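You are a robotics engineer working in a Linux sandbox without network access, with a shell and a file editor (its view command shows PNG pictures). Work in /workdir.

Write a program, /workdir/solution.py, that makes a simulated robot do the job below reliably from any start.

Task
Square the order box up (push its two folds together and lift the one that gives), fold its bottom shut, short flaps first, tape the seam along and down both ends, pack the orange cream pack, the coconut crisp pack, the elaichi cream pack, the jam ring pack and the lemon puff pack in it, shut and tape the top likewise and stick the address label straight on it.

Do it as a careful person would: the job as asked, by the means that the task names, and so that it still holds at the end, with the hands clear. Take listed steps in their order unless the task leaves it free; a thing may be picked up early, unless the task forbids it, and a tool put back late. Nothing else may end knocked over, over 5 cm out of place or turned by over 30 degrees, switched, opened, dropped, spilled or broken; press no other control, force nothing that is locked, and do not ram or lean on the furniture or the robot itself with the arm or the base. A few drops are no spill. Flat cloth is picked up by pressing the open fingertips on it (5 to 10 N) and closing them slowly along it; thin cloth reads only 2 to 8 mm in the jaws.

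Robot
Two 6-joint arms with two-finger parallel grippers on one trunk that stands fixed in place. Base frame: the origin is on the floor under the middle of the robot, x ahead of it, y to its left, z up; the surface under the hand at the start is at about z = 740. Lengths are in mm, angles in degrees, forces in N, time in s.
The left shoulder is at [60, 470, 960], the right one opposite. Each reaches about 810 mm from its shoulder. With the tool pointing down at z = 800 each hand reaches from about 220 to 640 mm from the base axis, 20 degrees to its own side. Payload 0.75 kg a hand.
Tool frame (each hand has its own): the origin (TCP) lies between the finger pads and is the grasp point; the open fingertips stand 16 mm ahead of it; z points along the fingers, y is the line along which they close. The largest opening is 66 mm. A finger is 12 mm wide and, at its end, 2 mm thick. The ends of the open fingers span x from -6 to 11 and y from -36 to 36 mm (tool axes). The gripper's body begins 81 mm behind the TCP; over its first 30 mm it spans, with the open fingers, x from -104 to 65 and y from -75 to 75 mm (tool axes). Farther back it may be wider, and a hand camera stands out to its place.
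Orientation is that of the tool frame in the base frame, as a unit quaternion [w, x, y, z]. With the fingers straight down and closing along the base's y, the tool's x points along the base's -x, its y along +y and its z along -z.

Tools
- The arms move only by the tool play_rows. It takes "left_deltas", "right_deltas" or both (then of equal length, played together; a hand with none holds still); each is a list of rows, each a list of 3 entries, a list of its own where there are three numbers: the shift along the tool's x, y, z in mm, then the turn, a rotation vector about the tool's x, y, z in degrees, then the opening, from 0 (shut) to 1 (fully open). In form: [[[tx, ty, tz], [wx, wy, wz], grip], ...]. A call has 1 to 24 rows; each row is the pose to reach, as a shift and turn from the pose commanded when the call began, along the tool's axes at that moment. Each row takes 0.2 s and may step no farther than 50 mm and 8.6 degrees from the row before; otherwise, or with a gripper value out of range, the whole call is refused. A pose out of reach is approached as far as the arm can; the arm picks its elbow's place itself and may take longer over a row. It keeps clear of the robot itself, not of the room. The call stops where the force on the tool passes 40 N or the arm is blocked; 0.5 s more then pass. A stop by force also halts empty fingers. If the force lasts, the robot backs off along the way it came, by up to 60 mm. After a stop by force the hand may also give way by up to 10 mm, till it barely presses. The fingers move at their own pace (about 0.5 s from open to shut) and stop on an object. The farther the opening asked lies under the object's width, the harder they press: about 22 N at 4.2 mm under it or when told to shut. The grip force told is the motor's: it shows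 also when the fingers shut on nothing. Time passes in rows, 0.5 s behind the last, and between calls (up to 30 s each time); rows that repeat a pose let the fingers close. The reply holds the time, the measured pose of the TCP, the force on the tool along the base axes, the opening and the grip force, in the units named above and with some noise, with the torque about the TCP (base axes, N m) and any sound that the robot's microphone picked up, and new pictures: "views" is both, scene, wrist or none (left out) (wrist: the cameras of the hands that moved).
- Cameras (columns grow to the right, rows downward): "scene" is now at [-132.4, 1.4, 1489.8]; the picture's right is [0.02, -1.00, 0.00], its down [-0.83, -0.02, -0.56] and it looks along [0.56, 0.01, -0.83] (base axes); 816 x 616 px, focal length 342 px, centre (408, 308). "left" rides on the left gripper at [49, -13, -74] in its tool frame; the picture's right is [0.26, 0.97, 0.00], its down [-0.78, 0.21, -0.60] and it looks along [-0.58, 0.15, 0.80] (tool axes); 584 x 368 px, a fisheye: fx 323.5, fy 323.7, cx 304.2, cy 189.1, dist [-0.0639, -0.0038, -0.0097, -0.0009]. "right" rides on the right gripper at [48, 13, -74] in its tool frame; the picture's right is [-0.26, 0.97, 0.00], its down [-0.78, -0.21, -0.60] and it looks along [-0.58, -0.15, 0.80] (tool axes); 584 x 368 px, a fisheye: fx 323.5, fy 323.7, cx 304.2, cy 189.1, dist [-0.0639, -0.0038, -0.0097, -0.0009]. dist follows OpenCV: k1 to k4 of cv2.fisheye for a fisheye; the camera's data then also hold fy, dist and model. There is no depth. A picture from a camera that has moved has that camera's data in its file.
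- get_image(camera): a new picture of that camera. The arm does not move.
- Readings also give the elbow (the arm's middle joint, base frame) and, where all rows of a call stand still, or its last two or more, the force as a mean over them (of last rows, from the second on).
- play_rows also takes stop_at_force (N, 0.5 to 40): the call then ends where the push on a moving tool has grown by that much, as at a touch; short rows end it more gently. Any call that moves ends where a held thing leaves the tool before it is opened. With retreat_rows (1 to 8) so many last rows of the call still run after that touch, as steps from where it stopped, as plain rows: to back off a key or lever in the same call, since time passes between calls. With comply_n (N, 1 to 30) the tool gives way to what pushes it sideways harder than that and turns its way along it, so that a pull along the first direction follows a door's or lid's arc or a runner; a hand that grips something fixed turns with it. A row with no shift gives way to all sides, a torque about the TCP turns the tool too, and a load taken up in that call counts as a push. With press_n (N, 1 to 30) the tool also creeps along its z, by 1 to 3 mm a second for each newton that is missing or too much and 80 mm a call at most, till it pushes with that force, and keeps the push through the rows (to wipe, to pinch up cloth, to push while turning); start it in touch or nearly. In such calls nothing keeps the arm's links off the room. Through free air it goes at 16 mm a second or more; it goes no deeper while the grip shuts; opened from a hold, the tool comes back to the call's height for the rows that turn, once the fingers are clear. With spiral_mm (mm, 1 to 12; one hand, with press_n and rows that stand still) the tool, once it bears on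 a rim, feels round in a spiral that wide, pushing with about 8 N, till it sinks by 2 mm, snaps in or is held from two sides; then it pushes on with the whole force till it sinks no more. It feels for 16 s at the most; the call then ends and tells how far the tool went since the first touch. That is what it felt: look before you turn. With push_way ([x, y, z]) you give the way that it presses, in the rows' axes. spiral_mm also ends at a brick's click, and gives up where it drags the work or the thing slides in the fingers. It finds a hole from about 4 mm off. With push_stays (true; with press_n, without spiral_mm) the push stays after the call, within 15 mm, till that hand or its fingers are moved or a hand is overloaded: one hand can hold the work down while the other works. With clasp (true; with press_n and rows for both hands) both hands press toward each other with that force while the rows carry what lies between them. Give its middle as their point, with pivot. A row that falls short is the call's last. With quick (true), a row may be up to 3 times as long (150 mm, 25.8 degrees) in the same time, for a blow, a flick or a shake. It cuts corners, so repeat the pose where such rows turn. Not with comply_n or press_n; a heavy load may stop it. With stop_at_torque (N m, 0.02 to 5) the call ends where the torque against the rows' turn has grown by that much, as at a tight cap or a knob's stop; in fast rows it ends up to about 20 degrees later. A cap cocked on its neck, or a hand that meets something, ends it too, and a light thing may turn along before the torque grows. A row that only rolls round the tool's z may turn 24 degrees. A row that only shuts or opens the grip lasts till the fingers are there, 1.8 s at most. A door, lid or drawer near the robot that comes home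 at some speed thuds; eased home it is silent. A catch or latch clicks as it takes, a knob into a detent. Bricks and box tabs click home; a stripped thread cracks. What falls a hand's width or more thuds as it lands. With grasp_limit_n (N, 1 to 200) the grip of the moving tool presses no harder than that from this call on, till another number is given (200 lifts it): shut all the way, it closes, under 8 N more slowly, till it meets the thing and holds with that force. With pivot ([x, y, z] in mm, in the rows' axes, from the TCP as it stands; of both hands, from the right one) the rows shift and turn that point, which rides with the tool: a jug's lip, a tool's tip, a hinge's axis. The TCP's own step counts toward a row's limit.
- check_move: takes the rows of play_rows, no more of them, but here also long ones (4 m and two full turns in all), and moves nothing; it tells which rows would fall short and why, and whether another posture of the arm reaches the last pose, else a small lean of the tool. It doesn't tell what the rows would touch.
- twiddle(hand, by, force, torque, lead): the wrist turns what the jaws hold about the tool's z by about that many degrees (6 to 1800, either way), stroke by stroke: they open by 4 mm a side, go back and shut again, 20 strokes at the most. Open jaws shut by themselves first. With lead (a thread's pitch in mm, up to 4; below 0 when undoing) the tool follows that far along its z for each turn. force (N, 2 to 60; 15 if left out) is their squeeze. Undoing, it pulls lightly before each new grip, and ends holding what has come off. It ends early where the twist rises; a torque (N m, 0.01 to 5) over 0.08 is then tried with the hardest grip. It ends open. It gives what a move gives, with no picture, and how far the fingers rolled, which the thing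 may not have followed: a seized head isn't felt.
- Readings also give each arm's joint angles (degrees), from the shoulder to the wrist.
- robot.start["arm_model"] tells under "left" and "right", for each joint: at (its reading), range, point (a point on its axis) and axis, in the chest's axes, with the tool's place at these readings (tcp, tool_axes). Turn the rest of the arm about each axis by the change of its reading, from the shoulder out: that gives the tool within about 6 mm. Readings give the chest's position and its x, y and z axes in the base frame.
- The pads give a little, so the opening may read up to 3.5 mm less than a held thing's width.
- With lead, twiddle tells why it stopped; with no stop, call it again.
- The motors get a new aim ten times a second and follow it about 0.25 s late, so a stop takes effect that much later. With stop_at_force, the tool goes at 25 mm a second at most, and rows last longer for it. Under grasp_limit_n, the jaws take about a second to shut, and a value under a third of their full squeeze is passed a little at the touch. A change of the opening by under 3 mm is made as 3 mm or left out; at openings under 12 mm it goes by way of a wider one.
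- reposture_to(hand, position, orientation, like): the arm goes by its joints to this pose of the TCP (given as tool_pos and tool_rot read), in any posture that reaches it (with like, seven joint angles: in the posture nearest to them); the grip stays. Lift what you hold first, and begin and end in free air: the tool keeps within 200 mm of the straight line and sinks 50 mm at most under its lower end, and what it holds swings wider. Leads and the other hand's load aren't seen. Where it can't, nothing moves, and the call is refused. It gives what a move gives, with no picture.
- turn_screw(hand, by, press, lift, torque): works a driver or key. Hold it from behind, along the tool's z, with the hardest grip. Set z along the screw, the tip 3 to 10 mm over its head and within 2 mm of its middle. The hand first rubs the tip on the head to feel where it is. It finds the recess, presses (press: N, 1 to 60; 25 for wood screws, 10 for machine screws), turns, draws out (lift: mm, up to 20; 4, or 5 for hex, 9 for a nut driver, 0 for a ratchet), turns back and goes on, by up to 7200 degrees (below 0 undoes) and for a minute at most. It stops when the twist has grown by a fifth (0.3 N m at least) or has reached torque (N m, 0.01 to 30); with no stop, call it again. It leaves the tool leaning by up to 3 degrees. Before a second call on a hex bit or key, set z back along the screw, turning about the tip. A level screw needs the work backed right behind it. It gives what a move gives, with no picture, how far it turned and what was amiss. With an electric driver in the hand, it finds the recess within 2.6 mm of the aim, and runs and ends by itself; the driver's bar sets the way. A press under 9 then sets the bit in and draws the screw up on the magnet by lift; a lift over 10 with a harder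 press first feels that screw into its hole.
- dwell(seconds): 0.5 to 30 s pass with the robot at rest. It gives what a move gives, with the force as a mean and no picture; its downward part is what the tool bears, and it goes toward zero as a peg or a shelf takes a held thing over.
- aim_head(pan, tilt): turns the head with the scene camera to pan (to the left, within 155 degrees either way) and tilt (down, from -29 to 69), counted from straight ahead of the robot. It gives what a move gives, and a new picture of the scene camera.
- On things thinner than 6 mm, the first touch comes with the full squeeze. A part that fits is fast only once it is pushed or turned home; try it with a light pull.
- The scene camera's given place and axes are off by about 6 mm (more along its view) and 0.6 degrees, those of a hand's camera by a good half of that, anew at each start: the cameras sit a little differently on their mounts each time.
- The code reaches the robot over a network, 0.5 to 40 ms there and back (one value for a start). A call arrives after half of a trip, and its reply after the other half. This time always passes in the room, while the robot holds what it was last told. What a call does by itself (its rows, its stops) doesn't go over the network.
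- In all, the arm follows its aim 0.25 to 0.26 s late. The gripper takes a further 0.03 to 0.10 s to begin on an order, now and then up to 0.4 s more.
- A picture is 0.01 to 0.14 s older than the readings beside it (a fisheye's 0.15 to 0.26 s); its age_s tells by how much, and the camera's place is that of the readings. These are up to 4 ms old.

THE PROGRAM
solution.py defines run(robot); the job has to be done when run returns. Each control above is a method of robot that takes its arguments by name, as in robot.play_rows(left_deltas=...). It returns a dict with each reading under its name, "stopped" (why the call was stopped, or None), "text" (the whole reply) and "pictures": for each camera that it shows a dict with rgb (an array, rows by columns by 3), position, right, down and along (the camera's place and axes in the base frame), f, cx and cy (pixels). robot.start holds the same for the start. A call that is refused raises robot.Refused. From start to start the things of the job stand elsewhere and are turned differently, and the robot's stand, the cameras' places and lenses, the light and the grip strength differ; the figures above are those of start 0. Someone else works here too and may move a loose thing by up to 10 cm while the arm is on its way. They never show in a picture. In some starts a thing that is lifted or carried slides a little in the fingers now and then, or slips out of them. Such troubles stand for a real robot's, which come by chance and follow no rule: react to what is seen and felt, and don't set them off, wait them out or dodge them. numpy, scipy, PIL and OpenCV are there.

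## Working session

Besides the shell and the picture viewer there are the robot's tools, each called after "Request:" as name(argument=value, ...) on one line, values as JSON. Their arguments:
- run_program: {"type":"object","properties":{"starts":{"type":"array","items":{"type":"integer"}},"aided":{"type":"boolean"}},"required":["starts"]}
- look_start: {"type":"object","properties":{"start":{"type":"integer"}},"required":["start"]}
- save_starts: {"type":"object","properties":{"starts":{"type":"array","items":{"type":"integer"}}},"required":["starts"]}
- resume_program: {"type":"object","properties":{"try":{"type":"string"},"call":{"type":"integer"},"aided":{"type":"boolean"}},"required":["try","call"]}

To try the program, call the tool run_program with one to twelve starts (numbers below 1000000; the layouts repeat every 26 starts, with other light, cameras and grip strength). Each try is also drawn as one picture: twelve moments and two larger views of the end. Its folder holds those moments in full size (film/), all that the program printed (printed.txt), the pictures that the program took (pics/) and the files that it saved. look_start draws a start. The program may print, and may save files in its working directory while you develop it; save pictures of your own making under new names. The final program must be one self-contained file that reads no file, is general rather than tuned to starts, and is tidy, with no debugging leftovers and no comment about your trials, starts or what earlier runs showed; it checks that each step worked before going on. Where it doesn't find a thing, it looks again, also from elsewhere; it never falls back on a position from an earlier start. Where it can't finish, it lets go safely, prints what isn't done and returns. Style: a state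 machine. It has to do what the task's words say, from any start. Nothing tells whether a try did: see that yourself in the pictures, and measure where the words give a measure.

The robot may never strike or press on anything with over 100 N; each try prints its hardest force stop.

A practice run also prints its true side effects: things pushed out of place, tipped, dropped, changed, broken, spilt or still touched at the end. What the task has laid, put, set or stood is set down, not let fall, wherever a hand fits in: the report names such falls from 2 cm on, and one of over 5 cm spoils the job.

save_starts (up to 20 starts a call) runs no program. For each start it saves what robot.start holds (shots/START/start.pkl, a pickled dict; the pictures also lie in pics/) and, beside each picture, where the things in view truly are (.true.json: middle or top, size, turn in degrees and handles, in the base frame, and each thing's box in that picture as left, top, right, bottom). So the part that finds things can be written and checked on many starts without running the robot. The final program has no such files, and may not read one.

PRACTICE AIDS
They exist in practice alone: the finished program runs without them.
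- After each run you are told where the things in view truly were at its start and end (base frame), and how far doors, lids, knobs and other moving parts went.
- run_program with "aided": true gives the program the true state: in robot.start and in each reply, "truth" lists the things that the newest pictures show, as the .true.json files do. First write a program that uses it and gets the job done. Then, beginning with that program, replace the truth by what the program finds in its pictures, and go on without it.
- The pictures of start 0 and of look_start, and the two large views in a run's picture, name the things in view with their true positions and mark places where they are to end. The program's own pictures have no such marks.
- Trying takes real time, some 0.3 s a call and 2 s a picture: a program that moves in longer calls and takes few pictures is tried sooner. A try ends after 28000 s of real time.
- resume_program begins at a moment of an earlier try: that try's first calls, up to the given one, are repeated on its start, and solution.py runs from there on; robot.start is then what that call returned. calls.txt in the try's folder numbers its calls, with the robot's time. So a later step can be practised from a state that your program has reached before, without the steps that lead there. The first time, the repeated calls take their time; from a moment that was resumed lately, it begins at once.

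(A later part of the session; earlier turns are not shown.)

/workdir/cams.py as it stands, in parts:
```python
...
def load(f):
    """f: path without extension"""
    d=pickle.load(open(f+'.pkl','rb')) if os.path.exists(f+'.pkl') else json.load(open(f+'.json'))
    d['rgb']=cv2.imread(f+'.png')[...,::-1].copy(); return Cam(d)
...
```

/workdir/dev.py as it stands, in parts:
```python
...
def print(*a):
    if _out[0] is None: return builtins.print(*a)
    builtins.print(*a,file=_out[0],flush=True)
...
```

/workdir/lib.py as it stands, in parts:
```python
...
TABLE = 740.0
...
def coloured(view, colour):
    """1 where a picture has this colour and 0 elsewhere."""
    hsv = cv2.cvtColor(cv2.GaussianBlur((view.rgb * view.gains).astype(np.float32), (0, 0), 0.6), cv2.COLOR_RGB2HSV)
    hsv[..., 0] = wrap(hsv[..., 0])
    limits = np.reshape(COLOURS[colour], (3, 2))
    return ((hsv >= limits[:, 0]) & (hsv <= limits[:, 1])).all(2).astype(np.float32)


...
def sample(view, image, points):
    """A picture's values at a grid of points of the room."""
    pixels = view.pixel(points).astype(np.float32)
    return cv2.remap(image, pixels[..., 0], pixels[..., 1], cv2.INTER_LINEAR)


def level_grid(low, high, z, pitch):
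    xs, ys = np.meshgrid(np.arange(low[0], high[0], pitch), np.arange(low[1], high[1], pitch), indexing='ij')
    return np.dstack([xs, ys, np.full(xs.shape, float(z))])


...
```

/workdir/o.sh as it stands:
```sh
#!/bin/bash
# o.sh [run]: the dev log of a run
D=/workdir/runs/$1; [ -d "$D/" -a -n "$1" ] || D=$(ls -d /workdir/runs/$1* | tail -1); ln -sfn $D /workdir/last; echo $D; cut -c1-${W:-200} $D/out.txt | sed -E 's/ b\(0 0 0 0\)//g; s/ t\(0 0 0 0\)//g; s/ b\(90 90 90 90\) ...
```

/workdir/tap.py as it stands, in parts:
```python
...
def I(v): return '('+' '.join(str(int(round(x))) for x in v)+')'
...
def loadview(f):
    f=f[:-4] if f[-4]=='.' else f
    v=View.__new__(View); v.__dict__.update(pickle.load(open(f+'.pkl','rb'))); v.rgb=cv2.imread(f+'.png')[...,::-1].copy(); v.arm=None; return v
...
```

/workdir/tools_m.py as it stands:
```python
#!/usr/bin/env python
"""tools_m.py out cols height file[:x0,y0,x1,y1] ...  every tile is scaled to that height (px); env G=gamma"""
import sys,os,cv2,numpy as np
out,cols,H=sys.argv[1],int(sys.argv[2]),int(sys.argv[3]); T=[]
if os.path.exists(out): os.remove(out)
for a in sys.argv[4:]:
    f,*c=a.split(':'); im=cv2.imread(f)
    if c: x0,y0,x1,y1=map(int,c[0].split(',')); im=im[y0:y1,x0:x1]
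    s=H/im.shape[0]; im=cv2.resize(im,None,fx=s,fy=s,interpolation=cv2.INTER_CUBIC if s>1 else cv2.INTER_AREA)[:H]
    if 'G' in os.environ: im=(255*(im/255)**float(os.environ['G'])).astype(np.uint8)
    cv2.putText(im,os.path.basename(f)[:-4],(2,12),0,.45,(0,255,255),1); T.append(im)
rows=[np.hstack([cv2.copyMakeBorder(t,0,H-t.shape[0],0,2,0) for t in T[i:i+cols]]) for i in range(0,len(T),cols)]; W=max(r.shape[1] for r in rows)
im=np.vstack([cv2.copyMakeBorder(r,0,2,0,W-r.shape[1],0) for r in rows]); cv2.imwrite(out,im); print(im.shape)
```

```bash
cd /workdir; W=170 N=45 ./o.sh 099_start19; echo; W=170 N=50 ./o.sh 099_start5
```

```text
/workdir/runs/099_start19
      548 fit white (640 256 1041) 42 share 0.56 off (-1 -4 0)
      551 fit white (675 280 1041) 50 share 0.56 off (43 -6 0)
  !! at pack:2181/take_pack:2223/confirm:1515
  !! 551 pack: the coconut crisp pack has been moved
== 557 pack try4 t=866 real=986 [380.3 37.1 yaw91.2 r0 s90 B]
== 557 has_pack try4 t=866 real=986 [380.3 37.1 yaw91.2 r0 s90 B]
    559 see_box [383.3 39.9 yaw91.5 r0 s90 B] c0.16 T[380.3 37.1 yaw91.2 r0 s90 B]
    562 see_pack coconut crisp pack (729 215 764) 96.0 T(367 432 766) yaw-89.0 tilt0
      570 fit white (788 252 764) 65 share 0.94 off (-53 5 0)
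      570 fit white (763 221 764) 56 share 0.98 off (-54 12 0)
    570 closely coconut crisp pack (645 266 1058) 63 T(367 432 766) yaw-89.0 tilt0
  !! at pack:2181/take_pack:2216/reach:698/posture_for:692
  !! 571 pack: the left arm has no posture for [ 674.  322. 1185.]
== 577 pack try5 t=887 real=999 [380.3 37.1 yaw91.2 r0 s90 B]
== 577 has_pack try5 t=887 real=999 [380.3 37.1 yaw91.2 r0 s90 B]
    579 see_box [383.3 40.3 yaw91.2 r0 s90 B] c0.16 T[380.3 37.1 yaw91.2 r0 s90 B]
    582 see_pack coconut crisp pack (729 215 764) 96.0 T(367 432 766) yaw-89.0 tilt0
      590 fit white (786 249 764) 66 share 0.96 off (-54 6 0)
      590 fit white (772 225 764) 66 share 0.98 off (-51 6 0)
    590 closely coconut crisp pack (634 256 1060) 55 T(367 432 766) yaw-89.0 tilt0
      595 fit white (677 243 1060) 116 share 0.72 off (-10 32 0)
  !! at pack:2181/take_pack:2219
  !! 595 pack: the coconut crisp pack has been moved
== 601 pack try6 t=911 real=1022 [380.3 37.1 yaw91.2 r0 s90 B]
== 601 has_pack try6 t=911 real=1022 [380.3 37.1 yaw91.2 r0 s90 B]
    603 see_box [383.1 40.3 yaw91.3 r0 s90 B] c0.16 T[380.3 37.1 yaw91.2 r0 s90 B]
    606 see_pack coconut crisp pack (729 215 764) 96.0 T(367 432 766) yaw-89.0 tilt0
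      614 fit white (733 208 764) 90 share 0.86 off (-3 1 0)
      614 fit white (772 226 764) 65 share 0.98 off (-49 7 0)
    614 closely coconut crisp pack (641 225 1015) 88 T(367 432 766) yaw-89.0 tilt0
      620 fit white (699 235 1015) 211 share 0.86 off (22 -40 0)
  !! at pack:2181/take_pack:2219
  !! 620 pack: the coconut crisp pack has been moved
== 625 pack try7 t=936 real=1044 [380.3 37.1 yaw91.2 r0 s90 B]
== 625 has_pack try7 t=936 real=1044 [380.3 37.1 yaw91.2 r0 s90 B]
    627 see_box [383.3 40.3 yaw91.4 r0 s90 B] c0.16 T[380.3 37.1 yaw91.2 r0 s90 B]
    630 see_pack coconut crisp pack (729 215 764) 96.0 T(367 432 766) yaw-89.0 tilt0
      638 fit white (788 253 764) 67 share 0.93 off (-52 5 0)
      638 fit white (773 228 764) 65 share 0.98 off (-51 6 0)
    638 closely coconut crisp pack (625 226 1061) 89 T(367 432 766) yaw-89.0 tilt0
      644 fit white (678 249 1061) 209 share 0.89 off (1 -36 0)
  !! at pack:2181/take_pack:2219
  !! 644 the coconut crisp pack has been moved
HALT 644
END 646 t=956 real=1066

/workdir/runs/099_start5
      663 fit white (380 351 764) 93 share 0.53 off (15 -1 0)
      666 fit white (378 352 764) 96 share 0.12 off (1 2 0)
  !! at pack:2181/take_pack:2223/confirm:1515
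  !! 666 pack: the coconut crisp pack has been moved
== 672 pack try4 t=1001 real=1092 [375.3 37.9 yaw90.7 r0 s90 B t(0 -1 0 0)]
== 672 has_pack try4 t=1001 real=1092 [375.3 37.9 yaw90.7 r0 s90 B t(0 -1 0 0)]
    674 see_box [378.0 42.1 yaw91.3 r0 s90 B] c0.18 T[375.3 37.9 yaw90.7 r0 s90 B t(0 -1 0 0)]
    677 see_pack coconut crisp pack (390 368 764) 84.5 T(376 358 767) yaw92.0 tilt90
      684 fit white (383 351 764) 100 share 0.40 off (2 0 0)
      684 fit white (379 364 764) 91 share 0.56 off (15 -5 0)
    684 closely coconut crisp pack (380 353 764) 92 T(376 358 767) yaw92.0 tilt90
      689 fit white (380 338 764) 92 share 0.58 off (0 -1 0)
      692 fit white (378 351 764) 95 share 0.14 off (14 2 0)
  !! at pack:2181/take_pack:2223/confirm:1515
  !! 692 pack: the coconut crisp pack has been moved
== 698 pack try5 t=1028 real=1114 [375.3 37.9 yaw90.7 r0 s90 B t(0 -1 0 0)]
== 698 has_pack try5 t=1028 real=1114 [375.3 37.9 yaw90.7 r0 s90 B t(0 -1 0 0)]
    700 see_box [378.0 42.1 yaw91.3 r0 s90 B] c0.18 T[375.3 37.9 yaw90.7 r0 s90 B t(0 -1 0 0)]
    703 see_pack coconut crisp pack (390 368 764) 84.5 T(376 358 767) yaw92.0 tilt90
      710 fit white (388 352 764) 93 share 0.48 off (3 -5 0)
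      710 fit white (379 364 764) 92 share 0.58 off (15 -5 0)
    710 closely coconut crisp pack (380 353 764) 92 T(376 358 767) yaw92.0 tilt90
      715 fit white (380 337 764) 92 share 0.58 off (0 -2 0)
      718 fit white (378 352 764) 96 share 0.13 off (15 2 0)
  !! at pack:2181/take_pack:2223/confirm:1515
  !! 718 pack: the coconut crisp pack has been moved
== 724 pack try6 t=1056 real=1133 [375.3 37.9 yaw90.7 r0 s90 B t(0 -1 0 0)]
== 724 has_pack try6 t=1056 real=1133 [375.3 37.9 yaw90.7 r0 s90 B t(0 -1 0 0)]
    726 see_box [378.0 42.1 yaw91.3 r0 s90 B] c0.18 T[375.3 37.9 yaw90.7 r0 s90 B t(0 -1 0 0)]
    729 see_pack coconut crisp pack (390 368 764) 84.5 T(376 358 767) yaw92.0 tilt90
      736 fit white (388 351 764) 94 share 0.44 off (2 -4 0)
      736 fit white (379 353 764) 92 share 0.60 off (4 -5 0)
    736 closely coconut crisp pack (380 352 764) 92 T(376 358 767) yaw92.0 tilt90
      741 fit white (380 352 764) 93 share 0.52 off (16 -1 0)
      744 fit white (378 351 764) 96 share 0.11 off (-1 2 0)
  !! at pack:2181/take_pack:2223/confirm:1515
  !! 744 pack: the coconut crisp pack has been moved
== 750 pack try7 t=1084 real=1150 [375.3 37.9 yaw90.7 r0 s90 B t(0 -1 0 0)]
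== 750 has_pack try7 t=1084 real=1150 [375.3 37.9 yaw90.7 r0 s90 B t(0 -1 0 0)]
    752 see_box [378.0 42.1 yaw91.3 r0 s90 B] c0.18 T[375.3 37.9 yaw90.7 r0 s90 B t(0 -1 0 0)]
    755 see_pack coconut crisp pack (390 368 764) 84.5 T(376 358 767) yaw92.0 tilt90
      762 fit white (383 352 764) 91 share 0.45 off (3 0 0)
      762 fit white (379 353 764) 92 share 0.59 off (4 -5 0)
    762 closely coconut crisp pack (380 353 764) 92 T(376 358 767) yaw92.0 tilt90
      767 fit white (380 337 764) 91 share 0.57 off (0 -2 0)
      770 fit white (378 351 764) 96 share 0.13 off (14 2 0)
  !! at pack:2181/take_pack:2223/confirm:1515
  !! 770 the coconut crisp pack has been moved
HALT 770
END 772 t=1103 real=1169
```

```bash
cd /workdir; grep -n "see_pack\|!!" runs/099_start19/out.txt | cut -c1-170 | head -30; ./tools_m.py tmp/m.png 2 400 runs/099_start19/p/562_scene.png runs/099_start5/p/666_left.png runs/099_start5/p/663_left.png runs/099_start5/p/677_scene.png
```

```text
7:    65 see_pack orange cream pack (310 424 764) 93.8 T(304 422 766) yaw-86.0 tilt0
8:    67 see_pack coconut crisp pack (729 215 764) 96.0 T(367 432 766) yaw-89.0 tilt0
9:    69 see_pack elaichi cream pack (436 434 764) 95.0 T(431 430 766) yaw-85.0 tilt0
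10:    71 see_pack jam ring pack (502 444 764) 93.0 T(495 439 766) yaw-88.0 tilt0
11:    73 see_pack lemon puff pack (568 438 764) 90.5 T(559 437 766) yaw-86.0 tilt0
56:  !! at check_tape:2139/put_gun_aside:1831/put_gun:1814/turn_gun:1841/carry:671/glide:362/swing:357
57:  !! 375 check_tape: stopped (right hand): the held thing left the tool
67:    440 see_pack orange cream pack (310 424 764) 93.8 T(304 422 766) yaw-86.0 tilt0
79:    473 see_pack coconut crisp pack (723 296 764) 93.8 T(367 432 766) yaw-89.0 tilt0
81:  !! at pack:2181/take_pack:2219
82:  !! 480 pack: the coconut crisp pack has been moved
86:    491 see_pack coconut crisp pack (729 215 764) 96.0 T(367 432 766) yaw-89.0 tilt0
91:  !! at pack:2181/take_pack:2222/go:402/move:381/plan:282/solve:234
92:  !! 505 pack: the left arm cannot reach [ 620.  229. 1104.]
96:    515 see_pack coconut crisp pack (729 215 764) 96.0 T(367 432 766) yaw-89.0 tilt0
100:  !! at pack:2181/take_pack:2216/reach:698/posture_for:692
101:  !! 524 pack: the left arm has no posture for [ 670.  334. 1199.]
105:    535 see_pack coconut crisp pack (729 215 764) 96.0 T(367 432 766) yaw-89.0 tilt0
111:  !! at pack:2181/take_pack:2223/confirm:1515
112:  !! 551 pack: the coconut crisp pack has been moved
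116:    562 see_pack coconut crisp pack (729 215 764) 96.0 T(367 432 766) yaw-89.0 tilt0
120:  !! at pack:2181/take_pack:2216/reach:698/posture_for:692
121:  !! 571 pack: the left arm has no posture for [ 674.  322. 1185.]
125:    582 see_pack coconut crisp pack (729 215 764) 96.0 T(367 432 766) yaw-89.0 tilt0
130:  !! at pack:2181/take_pack:2219
131:  !! 595 pack: the coconut crisp pack has been moved
135:    606 see_pack coconut crisp pack (729 215 764) 96.0 T(367 432 766) yaw-89.0 tilt0
140:  !! at pack:2181/take_pack:2219
141:  !! 620 pack: the coconut crisp pack has been moved
145:    630 see_pack coconut crisp pack (729 215 764) 96.0 T(367 432 766) yaw-89.0 tilt0
(804, 1169, 3)
```

View /workdir/tmp/m.png

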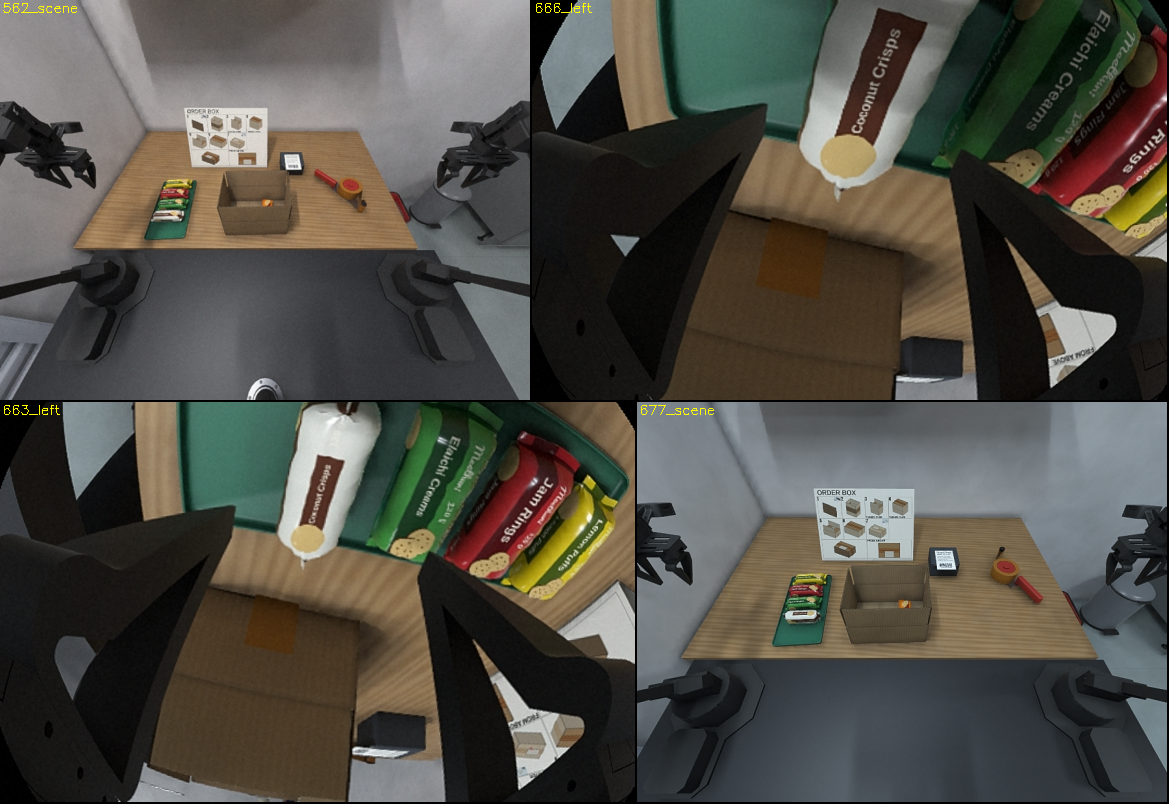

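```bash
cd /workdir; ls shots | head -40; cat > tmp/leaf.py <<'E'
import sys; sys.path.insert(0,'/workdir')
from tap import *
import glob
seen={}
for run in sorted(glob.glob('runs/09[5-9]_start*')+glob.glob('runs/08*_start*')+glob.glob('runs/09[0-4]_start*')):
    s=int(run.split('start')[1])
    if s%26 in seen or not os.path.exists(run+'/log.pkl'): continue
    f=open(run+'/log.pkl','rb'); e=pickle.load(f); T={t['name']:t for t in e['r'].get('truth',[])}
    if not T or e['r'].get('time',0)>0: continue
    seen[s%26]=run
    print(s,[ (n[:10],I(t.get('centre') or t.get('middle') or t.get('top')),t.get('size'),round(t.get('yaw',0))) for n,t in T.items() if any(k in n for k in('card','leaf','instr','feeder','tray','guide'))])
print(list(T))
E
python tmp/leaf.py; diff <(sed -n '/def see_pack/,/return pack/p' src_096/h_job.py) <(sed -n '/def see_pack(/,/return pack$/p' src/h_job.py)
```

```text
0
1
10
11
12
13
14
15
16
17
18
19
2
3
4
5
6
7
8
9
0 [('order tray', '(501 392 746)', [170.0, 335.0, 13.0], -95)]
2 [('order tray', '(495 384 746)', [170.0, 335.0, 13.0], -85)]
19 []
3 [('order tray', '(505 393 746)', [170.0, 335.0, 13.0], -95)]
7 [('order tray', '(449 423 746)', [170.0, 335.0, 13.0], -87)]
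1 [('order tray', '(440 370 746)', [170.0, 335.0, 13.0], -85)]
4 [('order tray', '(492 384 746)', [170.0, 335.0, 13.0], -89)]
5 [('order tray', '(439 369 746)', [170.0, 335.0, 13.0], -86)]
6 [('order tray', '(452 441 746)', [170.0, 335.0, 13.0], -85)]
8 [('order tray', '(504 377 746)', [170.0, 335.0, 13.0], -82)]
9 []
10 []
11 []
12 []
13 [('order tray', '(491 412 746)', [170.0, 335.0, 13.0], -92)]
14 [('order tray', '(506 388 746)', [170.0, 335.0, 13.0], -93)]
15 []
16 [('order tray', '(498 411 746)', [170.0, 335.0, 13.0], -89)]
17 []
18 [('order tray', '(443 436 746)', [170.0, 335.0, 13.0], -96)]
['order box', 'orange cream pack', 'order box inside', 'coconut crisp pack', 'elaichi cream pack', 'jam ring pack', 'lemon puff pack', 'address label', 'order box back bottom flap', 'order box front bottom flap', 'order box back wall', 'order box left bottom flap', 'order box left wall', 'order tray', 'order box back top flap', 'order box front top flap']
5c5
<             return find_pack(view, name, (210, -300), (800, 620), PACK_LEVEL, keep_off)
---
>             return find_pack(view, name, (210, -300), (800, 700), PACK_LEVEL, keep_off)
9,11c9
<             view, centre = peek(self.body, self.left, self.box.centre, -Z, 330), self.box.centre
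<             pack = find_pack(view, name, centre - 160, centre + 160, PACK_LEVEL + 25)
<             pack = pack if pack and self.box.block.distance(pack.p) < 0 else None
---
>             pack = self.see_pack_in_box(name, PACK_LEVEL + 25)
15,884d12
<     def see_pack_closely(self, name, pack):
<         """Finds a pack at whatever height it lies, from two pictures taken across it."""
<         under = self.box.centre if self.box.block.distance(pack.p) < 0 else pack.p + 80 * unit(self.left.shoulder - pack.p)
<         way = (pack.p - under) * (1, 1, 0) - Z * 330
<         views = [peek(self.body, self.left, pack.p, way + pack.axes[:, 1] * side, 330) for side in (-65, 65)]
<         found = [find_pack(view, name, pack.p - 160, pack.p + 160, pack.p[2]) for view in views]
<         if None in found:
<             raise Trouble(f'the {name} is not to be seen from above')
<         eyes = np.array([view.p for view in views])
<         x, y, z = triangulate(eyes, np.array([unit(seen.p - eye) for seen, eye in zip(found, eyes)]))
<         return Place(vec(x, y, PACK_LEVEL if z < PACK_LEVEL + 30 else z - 14), found[1].yaw)    # its lit top shows best
< 
<     def confirm(self, what, arm, shape, place, mm):
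<         """Makes sure that a thing still lies under the hand that is about to take it."""
<         seen, share = fit_place(self.body.look(arm), shape, place, 0.2)
<         if share < 0.15 or np.any(np.abs((seen.p - place.p) @ place.axes) > (20, mm, 1)):
<             raise Trouble(f'{what} has been moved')
<         return seen
< 
<     def approach(self, routes):
<         """Brings hands to the starts of their routes and makes sure that the box is still where it was."""
<         for arm, route in routes.items():
<             if route[0][2] is not None and abs(route[0][2] - arm.grip) > 0.01:
<                 self.body.grip(arm, route[0][2], wait=1)
<             reach(self.body, arm, route)
<         edges = EdgeMap(self.body.look())
<         found = edges.search(self.box, 112, 18)
<         if not found.is_at(self.box.site, 7, 3) and edges.rate(found) > edges.rate(self.box) + 25:
<             self.expect(found)
<             raise Trouble('the box has been moved')
< 
<     def approach_both(self, *pairs):
<         self.approach(dict(zip(self.body.arms, zip(*pairs))))
< 
<     # ---- moving the box
< 
<     def place_box(self, site, mm, degrees):
<         """Brings the box to a site in the way that suits its shape."""
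<         for _ in range(4):
<             box = self.box
<             if box.is_at(site, mm, degrees):
<                 return
<             move = self.drag_box if box.roll == LYING else self.carry_box if max(box.flaps) < 45 else self.slide_box
<             move(box, site)
<             self.expect(box.at(site))
<             self.see_shear() if box.roll == LYING else self.see_box()
<         if not self.box.is_at(site, 2 * mm, 2 * degrees):
<             raise Trouble('the box does not go to its site')
< 
<     def carry_box(self, box, site):
<         body, there = self.body, box.at(site)
<         way = [on_flap_tops(box.at(site, part), 0, 12) for part in np.linspace(0, 1, 8)]
<         self.approach_both(on_flap_tops(box, 0.6, 50), on_flap_tops(box, 0.6), *way)
<         body.both(on_flap_tops(box, 0.6, 15), on_flap_tops(box, 0.6), step=15)
<         body.both(on_flap_tops(box, 0), wait=4)
<         if min(arm.opening for arm in body.arms) < 0.5:
<             raise Trouble('a hand has missed its flap')
<         packed = len(PACKS) - len(self.packs)
<         self.left.hold(None, 1 + 0.5 * packed)
<         self.right.hold(None, 1 + 0.7 * packed)
<         try:
<             body.both(*way, step=15, spin=4)
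<             body.both(on_flap_tops(there, 0), step=6)
<         finally:
<             for arm in body.arms:
<                 arm.hold(None)
<         body.both(on_flap_tops(there, 0), wait=1)
<         body.both(on_flap_tops(there, 0.6), wait=3)
<         body.both(on_flap_tops(there, 0.6, 15), on_flap_tops(there, 0.6, 55))
< 
<     def drag_box(self, box, site):
<         there, shears = box.at(site), np.linspace(box.shear, 2, int(box.shear / 10) + 1)
<         way = [on_flat(box.at(site, part), 2, 8) for part in np.linspace(0, 1, 8)]
<         down, up = [on_flat(box, shear) for shear in shears], [on_flat(there, shear) for shear in shears[::-1]]
<         self.approach_both(on_flat(box, box.shear, 0, 40), *down, *way, *up)
<         self.body.both(*down, way[0], step=10, wait=1)
<         drags = [3 * unit(end[0] - start[0] + 1e-3) for start, end in zip(way[0], way[-1])]
<         self.body.both(*[[(p, R, grip, push + drag) for (p, R, grip, push), drag in zip(pair, drags)] for pair in way],
<                        way[-1], *up, on_flat(there, box.shear, 0, 60), step=12, spin=3)
< 
<     def slide_box(self, box, site):
<         there = box.at(site)
<         way = [on_corners(box.at(site, part), 6) for part in np.linspace(0, 1, 8)]
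<         self.approach_both(on_corners(box, 0, 16, 55), on_corners(box, 0, 16), *way)
<         self.body.both(on_corners(box, 0, 16), on_corners(box), way[0], step=10, wait=1)
<         self.body.both(*way, step=12, spin=3)
<         self.body.both(on_corners(there), on_corners(there, 0, 12), on_corners(there, 0, 12, 55), step=12)
< 
<     def roll_box(self, roll, site):
<         """Clasps the box by its ends, turns it about its length and sets it down at a site."""
<         body, box = self.body, self.box
<         there = replace(box.at(site), roll=roll)
<         start, end = (each.centre + each.axes[:, 2] * 14 * (box.bottom == SHUT) for each in (box, there))
<         first = 180 if box.roll == LYING else 0
<         last, over = first + roll - box.roll, np.append((start + end)[:2] / 2, 930)
<         dips = [15 * cosd(angle) ** 2 for angle in (first, last)]
< 
<         def hands(x, y, z, *more):
<             return on_ends(vec(x, y, z), *more)
< 
<         keys = [(*start, box.yaw, first, dips[0], 10), (*start[:2], 925, box.yaw, first, 3, 10),
<                 (*over, (box.yaw + there.yaw) / 2, (first + last) / 2, 0, 10), (*end[:2], 920, there.yaw, last, 0, 10),
<                 (*(end + Z * 30), there.yaw, last, dips[1] * 0.7, 10), (*(end - Z * 3), there.yaw, last, dips[1] * 0.8, 10)]
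<         beside, after = hands(*keys[0][:6], 0, 30), hands(*keys[-1][:6], 0, 25)
<         way = sweep(hands, keys, 8)
<         self.approach_both([raised(pose, Z * 60) for pose in beside], beside, *way)
<         body.both(beside)
<         body.both(hands(*keys[0][:6], 0, 3), hands(*keys[0]), step=10, wait=2)
<         body.both(*way, step=15)
<         self.expect(there)
<         body.both(hands(*keys[-1][:6]), after, step=10)
<         body.both([raised(pose, Z * 100 - pose[1][:, 2] * 15) for pose in after])
< 
<     # ---- the gun
< 
<     def take_gun(self):
<         body, arm = self.body, self.right
<         self.put_gun_aside()
<         for _ in range(5):
<             gun = find_gun(body.look())
<             if gun and self.gun_misses < 2 and self.gun_grasp(gun) is not None:
<                 break
<             self.fetch_gun()
<         else:
<             raise Trouble('the tape gun does not come to lie well')
<         self.gun, body.blocks['gun'] = gun, Block(gun.p, GUN_SIZE, gun.axes)
<         self.gun_misses += 1
<         body.grip(arm, 0.75, wait=1)
<         p, R = on_handle(gun)
<         travel(body, arm, arm.solve(p + Z * 90, R, self.gun_grasp(gun)))
<         body.glide(arm, arm.solve(p + Z * 48, R), 1)
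<         seen = self.confirm('the tape gun', arm, GUN_SHAPE, gun, 12)
<         p = p + R[:, 1] * ((seen.p - gun.p) @ R[:, 1])
<         for height in (24, 6, 3, 0.5, -2):              # as deep as the table and the gun's base plate allow
<             body.glide(arm, arm.solve(p + Z * height, R), 1)
<             if arm.force[2] > 7:
<                 for back in (10, 4):
<                     body.glide(arm, arm.solve(p + Z * (height + back), R), 1)
<                 break
<         body.grip(arm, 0, wait=4)
<         if not 15 < arm.opening < 28:
<             body.grip(arm, 0.75)
<             raise Trouble('the handle of the tape gun is not in the jaws')
<         del body.blocks['gun']
<         self.gun_misses = 0
<         self.hold_gun(GUN_SEAT)
<         body.glide(arm, arm.solve(p + Z * 60, R), 2)
<         if arm.opening < 12:
<             raise Trouble('the tape gun has slipped out')
< 
<     def gun_grasp(self, gun):
<         """Joint angles for the working grasp of the gun, or None where the hand has no room for it."""
<         arm, (p, R) = self.right, on_handle(gun)
<         q = max(postures(arm.shoulder, p, R), key=joint_room, default=None)
<         if q is None or joint_room(q) < 4 or abs(wrap(gun.yaw - GUN_REFUGE.yaw)) > 90 or not postures(arm.shoulder, p + Z * 90, R):
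<             return None
<         points, radii = outline(arm, q)
<         return q if min((self.body.blocks[key].distance(points) - radii).min() for key in ('box', 'feeder')) > 0 else None
< 
<     def fetch_gun(self):
<         """Takes a fallen gun one step further: tips it off its edge, drags it into the open, or turns it roll up."""
<         body, arm = self.body, self.right
<         finder = partial(find_roll, others=(self.box.panels, body.blocks['leaflet'].corners))
<         spot, first = self.seek('the tape gun', finder)
<         body.blocks['gun'] = Block(spot, (300, 300, 200))
<         body.grip(arm, 0.92, wait=1)
<         spot, view = finder(peek(body, arm, spot, -Z, 380)) or (spot, first)
<         p, R = fit_fallen_gun([view, first], spot)
<         body.blocks['gun'] = Block(p + R @ ROLL, (100, 100, 54), R)
<         if not (self.topple_gun if abs(R[2, 1]) > 0.85 else self.move_gun)(p, R):
<             self.pull_gun(p + R @ ROLL + Z * (27 * abs(R[2, 2]) + 55 * np.hypot(*R[2, :2])))
<         body.grip(arm, 0.92)
<         p, R = arm.goal
<         with suppress(Trouble):
<             body.glide(arm, arm.solve(p - R[:, 2] * 70, R), 3)
<         self.gun_misses = 0
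<         self.rest(arm)
< 
<     def come_to_gun(self, p, R, spots, cost):
<         """Brings the hand to the cheapest hold on one of these spots of a fallen gun; None if there is room for none."""
<         body, arm, options = self.body, self.right, []
<         for spot in spots:
<             for side, slant, tilt in lattice((1, -1), range(-48, 49, 12), range(-45, 46, 15)):
<                 hold = Pinch(spot, heading(R[:, 0]), side, slant, tilt)
<                 options += [(cost(hold, q) + abs(tilt) + abs(slant) / 3 + abs(q[3]) / 8 + abs(q[5]) / 20 + max(0, 50 - q[2]), hold, q)
<                             for q in postures(arm.shoulder, *hold.at(p + R @ spot + Z * abs(tilt) / 5)) if joint_room(q) > 8]
<         for _, hold, q in sorted(options, key=lambda option: option[0]):
<             grasp, tool = chain(arm.shoulder, q)[:2]
<             if clearance(body, arm, q) > 0 and postures(arm.shoulder, grasp - tool[:, 2] * 75, tool):
<                 body.blocks['gun'] = Block(p, GUN_SIZE, R)
<                 travel(body, arm, arm.solve(grasp - tool[:, 2] * 75, tool, q))
<                 body.glide(arm, q, 4)
<                 return hold
<         return None
< 
<     def pull_gun(self, top):
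<         """Presses the fingertips on top of the roll, where nothing else of the gun is in reach, and slides it nearer."""
<         body, arm, sink = self.body, self.right, -12.0
<         start = top - unit((top - arm.shoulder) * (1, 1, 0)) * 20
<         spots = np.linspace(start, np.append(GUN_REFUGE.p[:2], start[2]), 7)
<         body.grip(arm, 0.3, wait=1)
<         reach(body, arm, [on_roll(arm, spot) for spot in (start + Z * 60, *spots)])
<         for spot in (*[start] * 5, *spots):
<             body.go(arm, on_roll(arm, spot - Z * sink, 9), step=10, wait=1)
<             sink = np.clip(sink - np.clip(arm.lag[2], -5, 5), -15, 15)
<         body.lift_off(arm, Z * 30)
< 
<     def topple_gun(self, p, R):
<         """Pushes a gun that stands on its edge over, away from what is near it and roll up if there is the choice."""
<         def cost(hold, q):
<             landing = (p + R @ ROLL - R[:, 2] * np.sign(hold.spot[2]) * 90) * (1, 1, 0) + Z * GUN_LEVEL
<             room = min(self.body.blocks[key].distance(landing) for key in ('box', 'feeder'))
<             return 5 * max(0, 60 - room) - hold.spot[2] / 2 + np.linalg.norm(landing - GUN_REFUGE.p) / 2
< 
<         arm = self.right
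<         self.body.grip(arm, 0, wait=1)
<         hold = self.come_to_gun(p, R, [ROLL + R[2] * 42 + Z * side for side in (55, -55)], cost)
<         if hold:
<             self.carry_pinched(hold, hold, arm.goal[0] + arm.goal[1] @ PINCH - R[:, 2] * hold.spot[2] * 1.3, 3)
<         return hold
< 
<     def move_gun(self, p, R):
<         """Pinches the handle and takes the gun to the refuge, through the air if it has to be turned."""
<         def lifts(hold, q):
<             turned = R[2, 2] < 0 or abs(wrap(hold.yaw - GUN_REFUGE.yaw)) > 90
<             return turned and hold.spot[0] < -90 and abs(hold.tilt) < 20 and arm.torque(q)[1] < MOST_TORQUE - 2.3
< 
<         body, arm = self.body, self.right
<         hold = self.come_to_gun(p, R, PINCH_SPOTS, lambda hold, q: hold.spot[0] / 5 - 60 * lifts(hold, q))
<         if hold is None:
<             return None
<         lifting = lifts(hold, arm.goal_q)
<         body.grip(arm, 0, wait=4)
< truncated lines 286-631 >
...     self.body.lift_off(self.left, Z * 50)
<         self.rest(self.left)
< 
<     def lay_tape(self, stretch, rips):
<         """Lays a stretch if it is still bare, a second time if too little tape is heard to come off; tells if it caught."""
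<         for again in (0, 1):
<             hover, *keys = stretch(8 + 2 * again)
<             self.roll_tape(hover)
<             if stretch is up_first_end:
<                 self.see_gun_in_hand()
<             elif stretch is not down_last_end:
<                 self.see_roller()
<             if stretch not in self.bare:
<                 return True
<             if stretch is onto_seam:                    # the push on the first end has twisted the roller back
<                 keys = [(spot + 11 * (up_first_end in self.bare) + 8 * again, *more) for spot, *more in keys]
<             self.body.heard = ''
<             if stretch is down_last_end:
<                 edge = self.touch_last_end((-5, 5)[(self.attempt + again) % 2], 8 + 2 * again)
<                 keys = [(spot, edge + height, *more) for spot, height, *more in keys]
<             if self.roll_tape(*keys) and self.body.heard.count('rip') >= rips:
<                 return True
<         return False
< 
<     def touch_last_end(self, highest, force):
<         """Presses the roller on the last end's edge, lower each time that it runs onto the lid instead; gives the height."""
<         for height in range(highest, highest - 37, -12):
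<             self.roll_tape((166, height, 66), (148, height, 68, -force))
<             if self.right.felt @ self.box.level_axes[0] < -3:
<                 break
<             self.roll_tape((148, 22, 64), (172, 22, 62))
<         return max(height, -24)
< 
<     def tape_seam(self):
<         body, right = self.body, self.right
<         self.put_gun_aside()
<         if not self.see_box().is_at(TAPE_SITE, 50 if self.left.holds else 20, 7):
<             self.release_flaps()
<             if self.see_box(*self.box.ajar).flaps != SHUT:
<                 return self.shut_flaps
<             self.place_box(TAPE_SITE, 15, 3)
<         if self.left.holds is None:
<             self.hold_box()
<         self.take_gun()
<         self.see_box()
<         if self.gun_sag(self.edges.view) > 21:
<             raise Trouble('the tape gun has slid down in the jaws')
<         self.turn_gun(hanging=True)
<         self.lay_tape(up_first_end, 1)
<         if not self.lay_tape(onto_seam, 2):
<             raise Trouble('the tape has not caught on the flaps')
<         self.roll_tape((-50, 36, -10))
<         self.hold_box()
<         body.glide(right, postures(right.shoulder, *self.roller(-50, 40, 24)[:2])[1], 5)
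<         self.lay_tape(along_seam, 3)
<         self.roll_tape((124, 36, 50))
<         self.lay_tape(down_last_end, 1)
<         self.roll_tape((208, 30, 48), (208, 70, 45), (100, 60, 40), (-50, 50, 24))
<         body.glide(right, postures(right.shoulder, *self.roller(-50, 50, -10)[:2])[0], 5)
<         return self.check_tape
< 
<     def check_tape(self):
<         self.release_flaps()
<         self.put_gun_aside()
<         self.rest()
<         if self.see_box(*self.box.ajar).flaps != SHUT:
<             print('The flaps have sprung open.')
<             return self.shut_flaps
<         if not self.box.is_at(TAPE_SITE, 50, 12):
<             self.place_box(TAPE_SITE, 15, 3)
<             self.rest()
<             self.see_box()
<         box, top, (along, across) = self.box, self.edges.view, self.box.level_axes
<         seam = np.outer(range(-118, 120, 4), along)
<         end = peek(self.body, self.right, box.lid - 134 * along - 20 * Z, along - Z * 0.9, 220)
<         self.rest()
<         down = np.outer(range(12, 42, 3), -Z)
<         spots = {up_first_end: (end, down - 134 * along), onto_seam: (top, seam[:18]), along_seam: (top, seam[18:]),
<                  down_last_end: (top, down + 134 * along)}
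<         self.bare = [stretch for stretch, (view, points) in spots.items()
<                      if np.count_nonzero(~taped(view, box.lid + points, across)) > 1]
<         if self.bare:
<             print('Tape is missing:', ', '.join(stretch.__name__.replace('_', ' ') for stretch in self.bare))
<             return self.tape_seam
<         self.done(f'shut and tape its {box.end}')
<         return self.stand_upright if box.end == 'bottom' else self.take_label
< 
<     def stand_upright(self):
<         if self.see_box(replace(self.box, roll=UPRIGHT)).roll != UPRIGHT:
<             self.place_box(ROLL_SITE, 25, 6)
<             self.roll_box(UPRIGHT, PACK_SITE)
<             self.rest()
<             if self.see_box(replace(self.box, roll=BOTTOM_UP)).roll != UPRIGHT:
<                 raise Trouble('the box has not turned')
<         return self.pack
< 
<     def pack(self):
<         body, arm = self.body, self.left
<         name = next(iter(self.packs))
<         down, spot, level = PACK_SLOTS[list(PACKS).index(name)]
<         if arm.holds != 'pack' or arm.opening < 39:
<             arm.hold(None)
<             self.see_box()
<             self.place_box(PACK_SITE, 25, 6)
<             self.rest(self.right)
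<             self.take_pack(name)
<         if arm.holds:
<             inside, height = partial(in_box, self.see_box()), level + 33
<             way = [inside(max(down, -10), 255), inside(down, height + 50), inside(down, height + 4), inside(spot, height + 4),
<                    inside(spot, height)]
<             self.approach({arm: way})
<             body.go(arm, way[1])
<             body.go(arm, *way[2:], step=10)
<             if arm.opening < 39:
<                 raise Trouble(f'the {name} has slipped out')
<             arm.hold(None)
<             body.grip(arm, 0.8)
<             body.go(arm, inside(spot, height + 50), step=15)
<             body.go(arm, inside(max(spot, -10), 255))
<         del self.packs[name]
<         self.done(f'pack the {name}')
<         return self.pack if self.packs else self.shut_flaps
< 
<     def take_pack(self, name):
<         body, arm = self.body, self.left
<         pack = self.see_pack(name)
<         in_the_box = self.box.block.distance(pack.p) < 0
<         if self.attempt or in_the_box:                  # a pack that has fallen may lie on top of others
<             pack = self.see_pack_closely(name, pack)
<         body.grip(arm, 0.87, wait=1)
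<         lift = self.come_to_pack_in_box(pack) if in_the_box else self.come_to_pack(name, pack)
<         del body.blocks[name]
<         if lift is None:
<             print(f'The {name} has fallen into the box and stays as it lies.')
<             return
<         body.grip(arm, 0.55)
<         if not 39 < arm.opening < 54:
<             body.grip(arm, 0.87)
<             body.go(arm, *lift)
<             raise Trouble(f'the {name} is not in the jaws')
<         level = on_pack(FREE, X)[1]
<         arm.hold('pack', 1.2, PACK_GRASP, PACK_GRASP, PACK_GRASP + (PACK_SHAPE - Z * 13) @ level, -level[2])
<         body.go(arm, lift[0], step=10)
<         body.go(arm, *lift[1:])
< 
<     def come_to_pack(self, name, pack):
<         """Puts the open left hand round a pack, leaning away from the box if need be; gives the way up from there."""
<         def route(pack, way, tilt):
<             grasp, high = pack.p + Z * 13, vec(min(pack.p[0], 520), pack.p[1], PACK_LEVEL + 228)
<             down = [on_pack(grasp + turn(way * tilt) @ shift, way, None, tilt) for shift in (Z * 107 + way * 60, Z * 42, FREE, Z * 30)]
<             return down + [on_pack(grasp + turn(way * tilt) @ Z * 70, way, None, tilt), on_pack(high, way, None, tilt / 2)]
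< 
<         def room(way, tilt):
<             with suppress(Trouble):
<                 poses = route(pack, way, tilt)
<                 points = outline(arm, arm.solve(*poses[2][:2], posture_for(arm, poses)))[0]
<                 return min(self.box.block.distance(points).min(), 8) - abs(tilt) / 4 + way @ (-0.5, 1, 0)
<             return -np.inf
< 
<         body, arm = self.body, self.left
<         way, tilt = max(((pack.axes[:, 0] * side, tilt) for side in (1, -1) for tilt in (0, 14, -14, 28, -28)), key=lambda v: room(*v))
<         reach(body, arm, route(pack, way, tilt))
<         seen = find_pack(body.look(arm), name, pack.p - 100, pack.p + 100, pack.p[2])
<         if seen is None or np.linalg.norm(seen.p - pack.p) > 25:
<             raise Trouble(f'the {name} has been moved')
<         way = seen.axes[:, 0] * np.sign(seen.axes[:, 0] @ way)
<         _, over, grasp, *lift = route(Place(seen.p + way * ((pack.p - seen.p) @ way), seen.yaw), way, tilt)
<         body.go(arm, over)
<         self.confirm(f'the {name}', arm, [(PACKS[name], PACK_SHAPE)], seen, 7)
<         body.go(arm, grasp, step=12)
<         return lift
< 
<     def come_to_pack_in_box(self, pack):
<         """The same for a pack that has fallen into the box; gives None where the hand does not fit in."""
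<         box, twist = self.box, wrap(pack.yaw - self.box.yaw - 90, 180)
<         spot, aside = box.level_axes @ (pack.p - box.centre)
<         spot += (aside + 10) * np.tan(np.radians(twist))
<         if abs(spot) > 62 or abs(twist) > 30:
<             return None
<         height, twist = max(pack.p[2] - TABLE + 7, 39), np.clip(twist / 2, -8, 8)
<         lift = [in_box(box, spot, height + 50, None, twist), in_box(box, np.clip(spot, -10, 30), 255)]
<         grasp = in_box(box, spot, height, None, twist)
<         self.approach({self.left: [*lift[::-1], grasp]})
<         self.body.go(self.left, lift[0])
<         self.body.go(self.left, grasp, step=10)
<         return lift
< 
<     def take_label(self):
<         body, arm = self.body, self.right
<         if arm.holds != 'label':
<             self.see_box()
<             self.place_box(LABEL_SITE, 25, 8)
<             self.rest()
<             self.label = label = self.seek('the label', lambda view: find_label(without(view, body.blocks['leaflet'].corners)))
<             way = label.axes[:, 0]
<             edge = label.p - way * 44 + Z * (0, -4, 4)[self.attempt % 3]
<             route = [on_label(edge + Z * up - way * back, way, 22) for back, up in ((40, 25), (25, 0), (0, 0), (50, 56), (70, 160))]
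<             body.grip(arm, 0.35, wait=1)
<             reach(body, arm, route)
<             body.go(arm, route[1], step=10)
<             body.go(arm, route[2], step=6)
<             body.grip(arm, 0, wait=4)
<             arm.hold('label', corners=lattice((-38, 38), (0, -35), (20, 115)))
<             body.go(arm, route[3], step=5)
<             body.go(arm, route[4])
<         if find_label(body.look(), self.label.p - 90, self.label.p + 90) is not None:
<             arm.hold(None)
<             raise Trouble('the label has stayed on its feeder')
<         return self.lay_label
< 
<     def lay_label(self):
<         """Lets the label's far end down on the lid, pins it with the left hand, and draws the right one off it."""
<         body, left, right = self.body, self.left, self.right
<         if right.holds == 'label':
<             box = self.see_box()
<             edge, finger = partial(on_label_over, box), partial(on_stuck_label, box)
<             arc = [edge(57 - np.sqrt(102 ** 2 - height ** 2), height) for height in (65, 55, 45, 30, 15, 6)]
<             self.approach({right: [edge(-28, 110), *arc, edge(-85, 60)], left: [finger(60, 0, gap=110), finger(35, 0), finger(-52, 0)]})
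<             body.go(right, edge(-28, 80), step=10)
<             body.go(right, *arc, step=5, wait=1)
<             body.go(left, finger(45, 0, gap=20))
<             body.go(left, finger(45, 0), finger(45, 0, 6), finger(0, 0, 6), step=8)
<             right.hold(None)
<             body.go(right, edge(-45, 8, 0.2), wait=3)
<             body.go(right, edge(-75, 8), step=4)
<             body.go(right, edge(-100, 60))
<             body.go(left, finger(-52, 0, 6), finger(-52, 0), finger(-52, 0, gap=30), step=10)
<         return self.rub_label
< 
<     def rub_label(self):
<         self.rest()
<         box = self.see_box()
<         label = find_label(self.edges.view, box.lid - 150, box.lid + 150, box.lid[2], box.yaw)
<         if label is None:
<             print('The label is not on the box.')
<             return self.take_label
<         spot, aside = box.level_axes @ (label.p - box.lid) - (0, LABEL_OFF_SEAM)
< 
<         def finger(along, across, *more):
<             return on_stuck_label(box, spot + along, np.clip(aside + across, -36, 120), *more)
< 
<         self.approach({self.left: [finger(0, 0, 0, 60), finger(-52, 22), finger(52, -22)]})
<         for across in (0, 24, -24):
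<             self.body.go(self.left, finger(0, across, 0, 8), finger(0, across), *[finger(along, across, 6) for along in (0, -52, 52)],
<                          finger(52, across), finger(52, across, 0, 8), step=10)
<         self.body.lift_off(self.left, Z * 60)
<         self.rest()
<         if abs(label.yaw - box.yaw) < 10:
<             self.done('stick the label on straight')
<         return self.return_gun
< 
<     def return_gun(self):
<         self.take_gun()
<         self.put_gun(self.gun_home)
<         self.rest()
<         self.see_gun()
<         if np.linalg.norm(self.gun.p - self.gun_home.p) > 25 or abs(wrap(self.gun.yaw - self.gun_home.yaw)) > 12:
<             raise Trouble('the tape gun is not back in its place')
<         self.done('put the tape gun back')
<         return None
< 
< 
< # Angle, force, and distance from the crease and from the flap, along the way of a folding hand.
< SHORT_FOLD = [(0, 0, 66, 15), (0, 0, 66, 0), (45, 3.5, 62, 0), (90, 4, 58, 0)]
< OVERBEND = [(115, 4.5, 58, 0), (145, 5, 58, 0)]
< SHORT_RETURN = [(115, 2), (90, 0), (70, 0), (45, 0, 80), (15, 0, 115)]
< LONG_FOLD = [(0, 0), (20, 4.5), (48, 5.5), (70, 6), (85, 7), (90, 7)]
< 
< 
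< # The stretches of the tape. A key is where the roller is along and over the lid, the gun's slope, and its pushes.
< def up_first_end(force):
<     pressing = [(-124, height, -15, force) for height in (-33, -14, 10)]
<     return [(-172, 34, -15), (-172, 30, -15), (-172, -33, -15), (-146, -33, -15, 3), *pressing, (-152, 10, -15), (-152, 34, -10)]
< 
< 
< def onto_seam(force):
<     pressing = [(spot, 12, -10, 0, force) for spot in (-116, -88, -60)]
<     return [(-116, 34, -10), (-116, 30, -10), (-116, 16, -10), *pressing, (-60, 12, -10), (-60, 36, -10)]
< 
< 
< def along_seam(force):
<     pressing = [(spot, 12, slope, 0, force) for spot, slope in ((-62, 24), (-10, 25), (35, 27), (90, 38), (137, 48))]
<     return [(-55, 34, 24), (-62, 30, 24), (-62, 16, 24), *pressing, (130, 16, 50), (126, 36, 50)]
< 
< 
< def down_last_end(force):
<     """Heights after the first count from the edge. The roller leaves the edge, where it can hang, and starts lower down."""
<     return [(172, 28, 60), (166, 0, 66), (166, -19, 66), (148, -19, 68, -force), (148, -36, 68, -force), (176, -36, 60), (180, 10, 58)]
< 
< 
< def run(robot):
<     Job(robot).run()
```

```bash
cd /workdir; cat > tmp/leaf.py <<'E'
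import sys; sys.path.insert(0,'/workdir')
from tap import *
import glob
seen={}
for run in sorted(glob.glob('runs/09*_start*')+glob.glob('runs/08*_start*')):
    s=int(run.split('start')[1])
    fs=[f for f in sorted(glob.glob(run+'/p/0[56]*_scene.pkl'))]
    if s%26 in seen or not fs: continue
    v=loadview(fs[-1]); seen[s%26]=fs[-1]
    g=level_grid((200,-700),(1500,900),TABLE,4.0); m=(sample(v,coloured(v,'white'),g)>0.5).astype(np.uint8)
    n,lab,st,_=cv2.connectedComponentsWithStats(cv2.morphologyEx(m,cv2.MORPH_CLOSE,np.ones((3,3))))
    big=[]
    for k in range(1,n):
        P=g[lab==k]
        if st[k,4]*16>15000: near=P[P[:,0]<P[:,0].min()+30]; big.append((int(st[k,4]*16/1000),int(P[:,0].min()),int(near[:,1].min()),int(near[:,1].max())))
    T=v.truth; L=T.get('address label',{}); 
    print(s,I(L.get('centre') or L.get('top') or L.get('middle') or []),big)
pickle.dump(seen,open('tmp/scenes.pkl','wb'))
E
python tmp/leaf.py | sort -n
```

```text
0 (687 -190 815) [(51, 388, 812, 876), (672, 572, -700, -680)]
1 (637 -190 815) [(61, 200, 768, 860), (732, 716, -60, 368)]
2 (700 -188 815) [(112, 216, 756, 832), (680, 760, -60, 364)]
3 (698 -193 815) [(111, 252, 768, 848), (669, 636, -684, -680)]
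4 (687 -190 815) [(106, 200, 740, 884), (689, 756, -44, 380)]
5 (637 -190 815) [(109, 200, 764, 880), (745, 640, -680, -680)]
6 (637 -140 815) [(42, 216, 836, 884), (760, 712, -8, 424)]
7 (660 -140 815) [(66, 200, 788, 896), (793, 636, -644, -632)]
8 (680 -188 815) [(89, 364, 796, 896), (693, 756, -56, 372)]
9 (698 -192 815) [(123, 200, 724, 896), (672, 764, -60, 368)]
10 (687 -190 815) [(662, 768, -56, 372)]
11 (637 -190 815) [(36, 268, 792, 824), (739, 716, -56, 372)]
12 (687 -190 815) [(18, 496, 792, 832), (663, 760, -60, 364)]
13 (692 -138 815) [(30, 212, 804, 876), (717, 752, -8, 424)]
14 (687 -190 815) [(92, 232, 800, 816), (654, 768, -56, 372)]
15 (637 -190 815) [(48, 292, 784, 836), (748, 716, -68, 360), (18, 952, 788, 840)]
16 (687 -140 815) [(72, 200, 764, 872), (718, 560, -692, -628)]
17 (684 -192 815) [(104, 232, 800, 852), (665, 764, -60, 368)]
18 (672 -140 815) [(56, 240, 832, 896), (787, 716, -16, 412)]
19 (674 -142 815) [(21, 292, 840, 896), (782, 720, -8, 424)]
```

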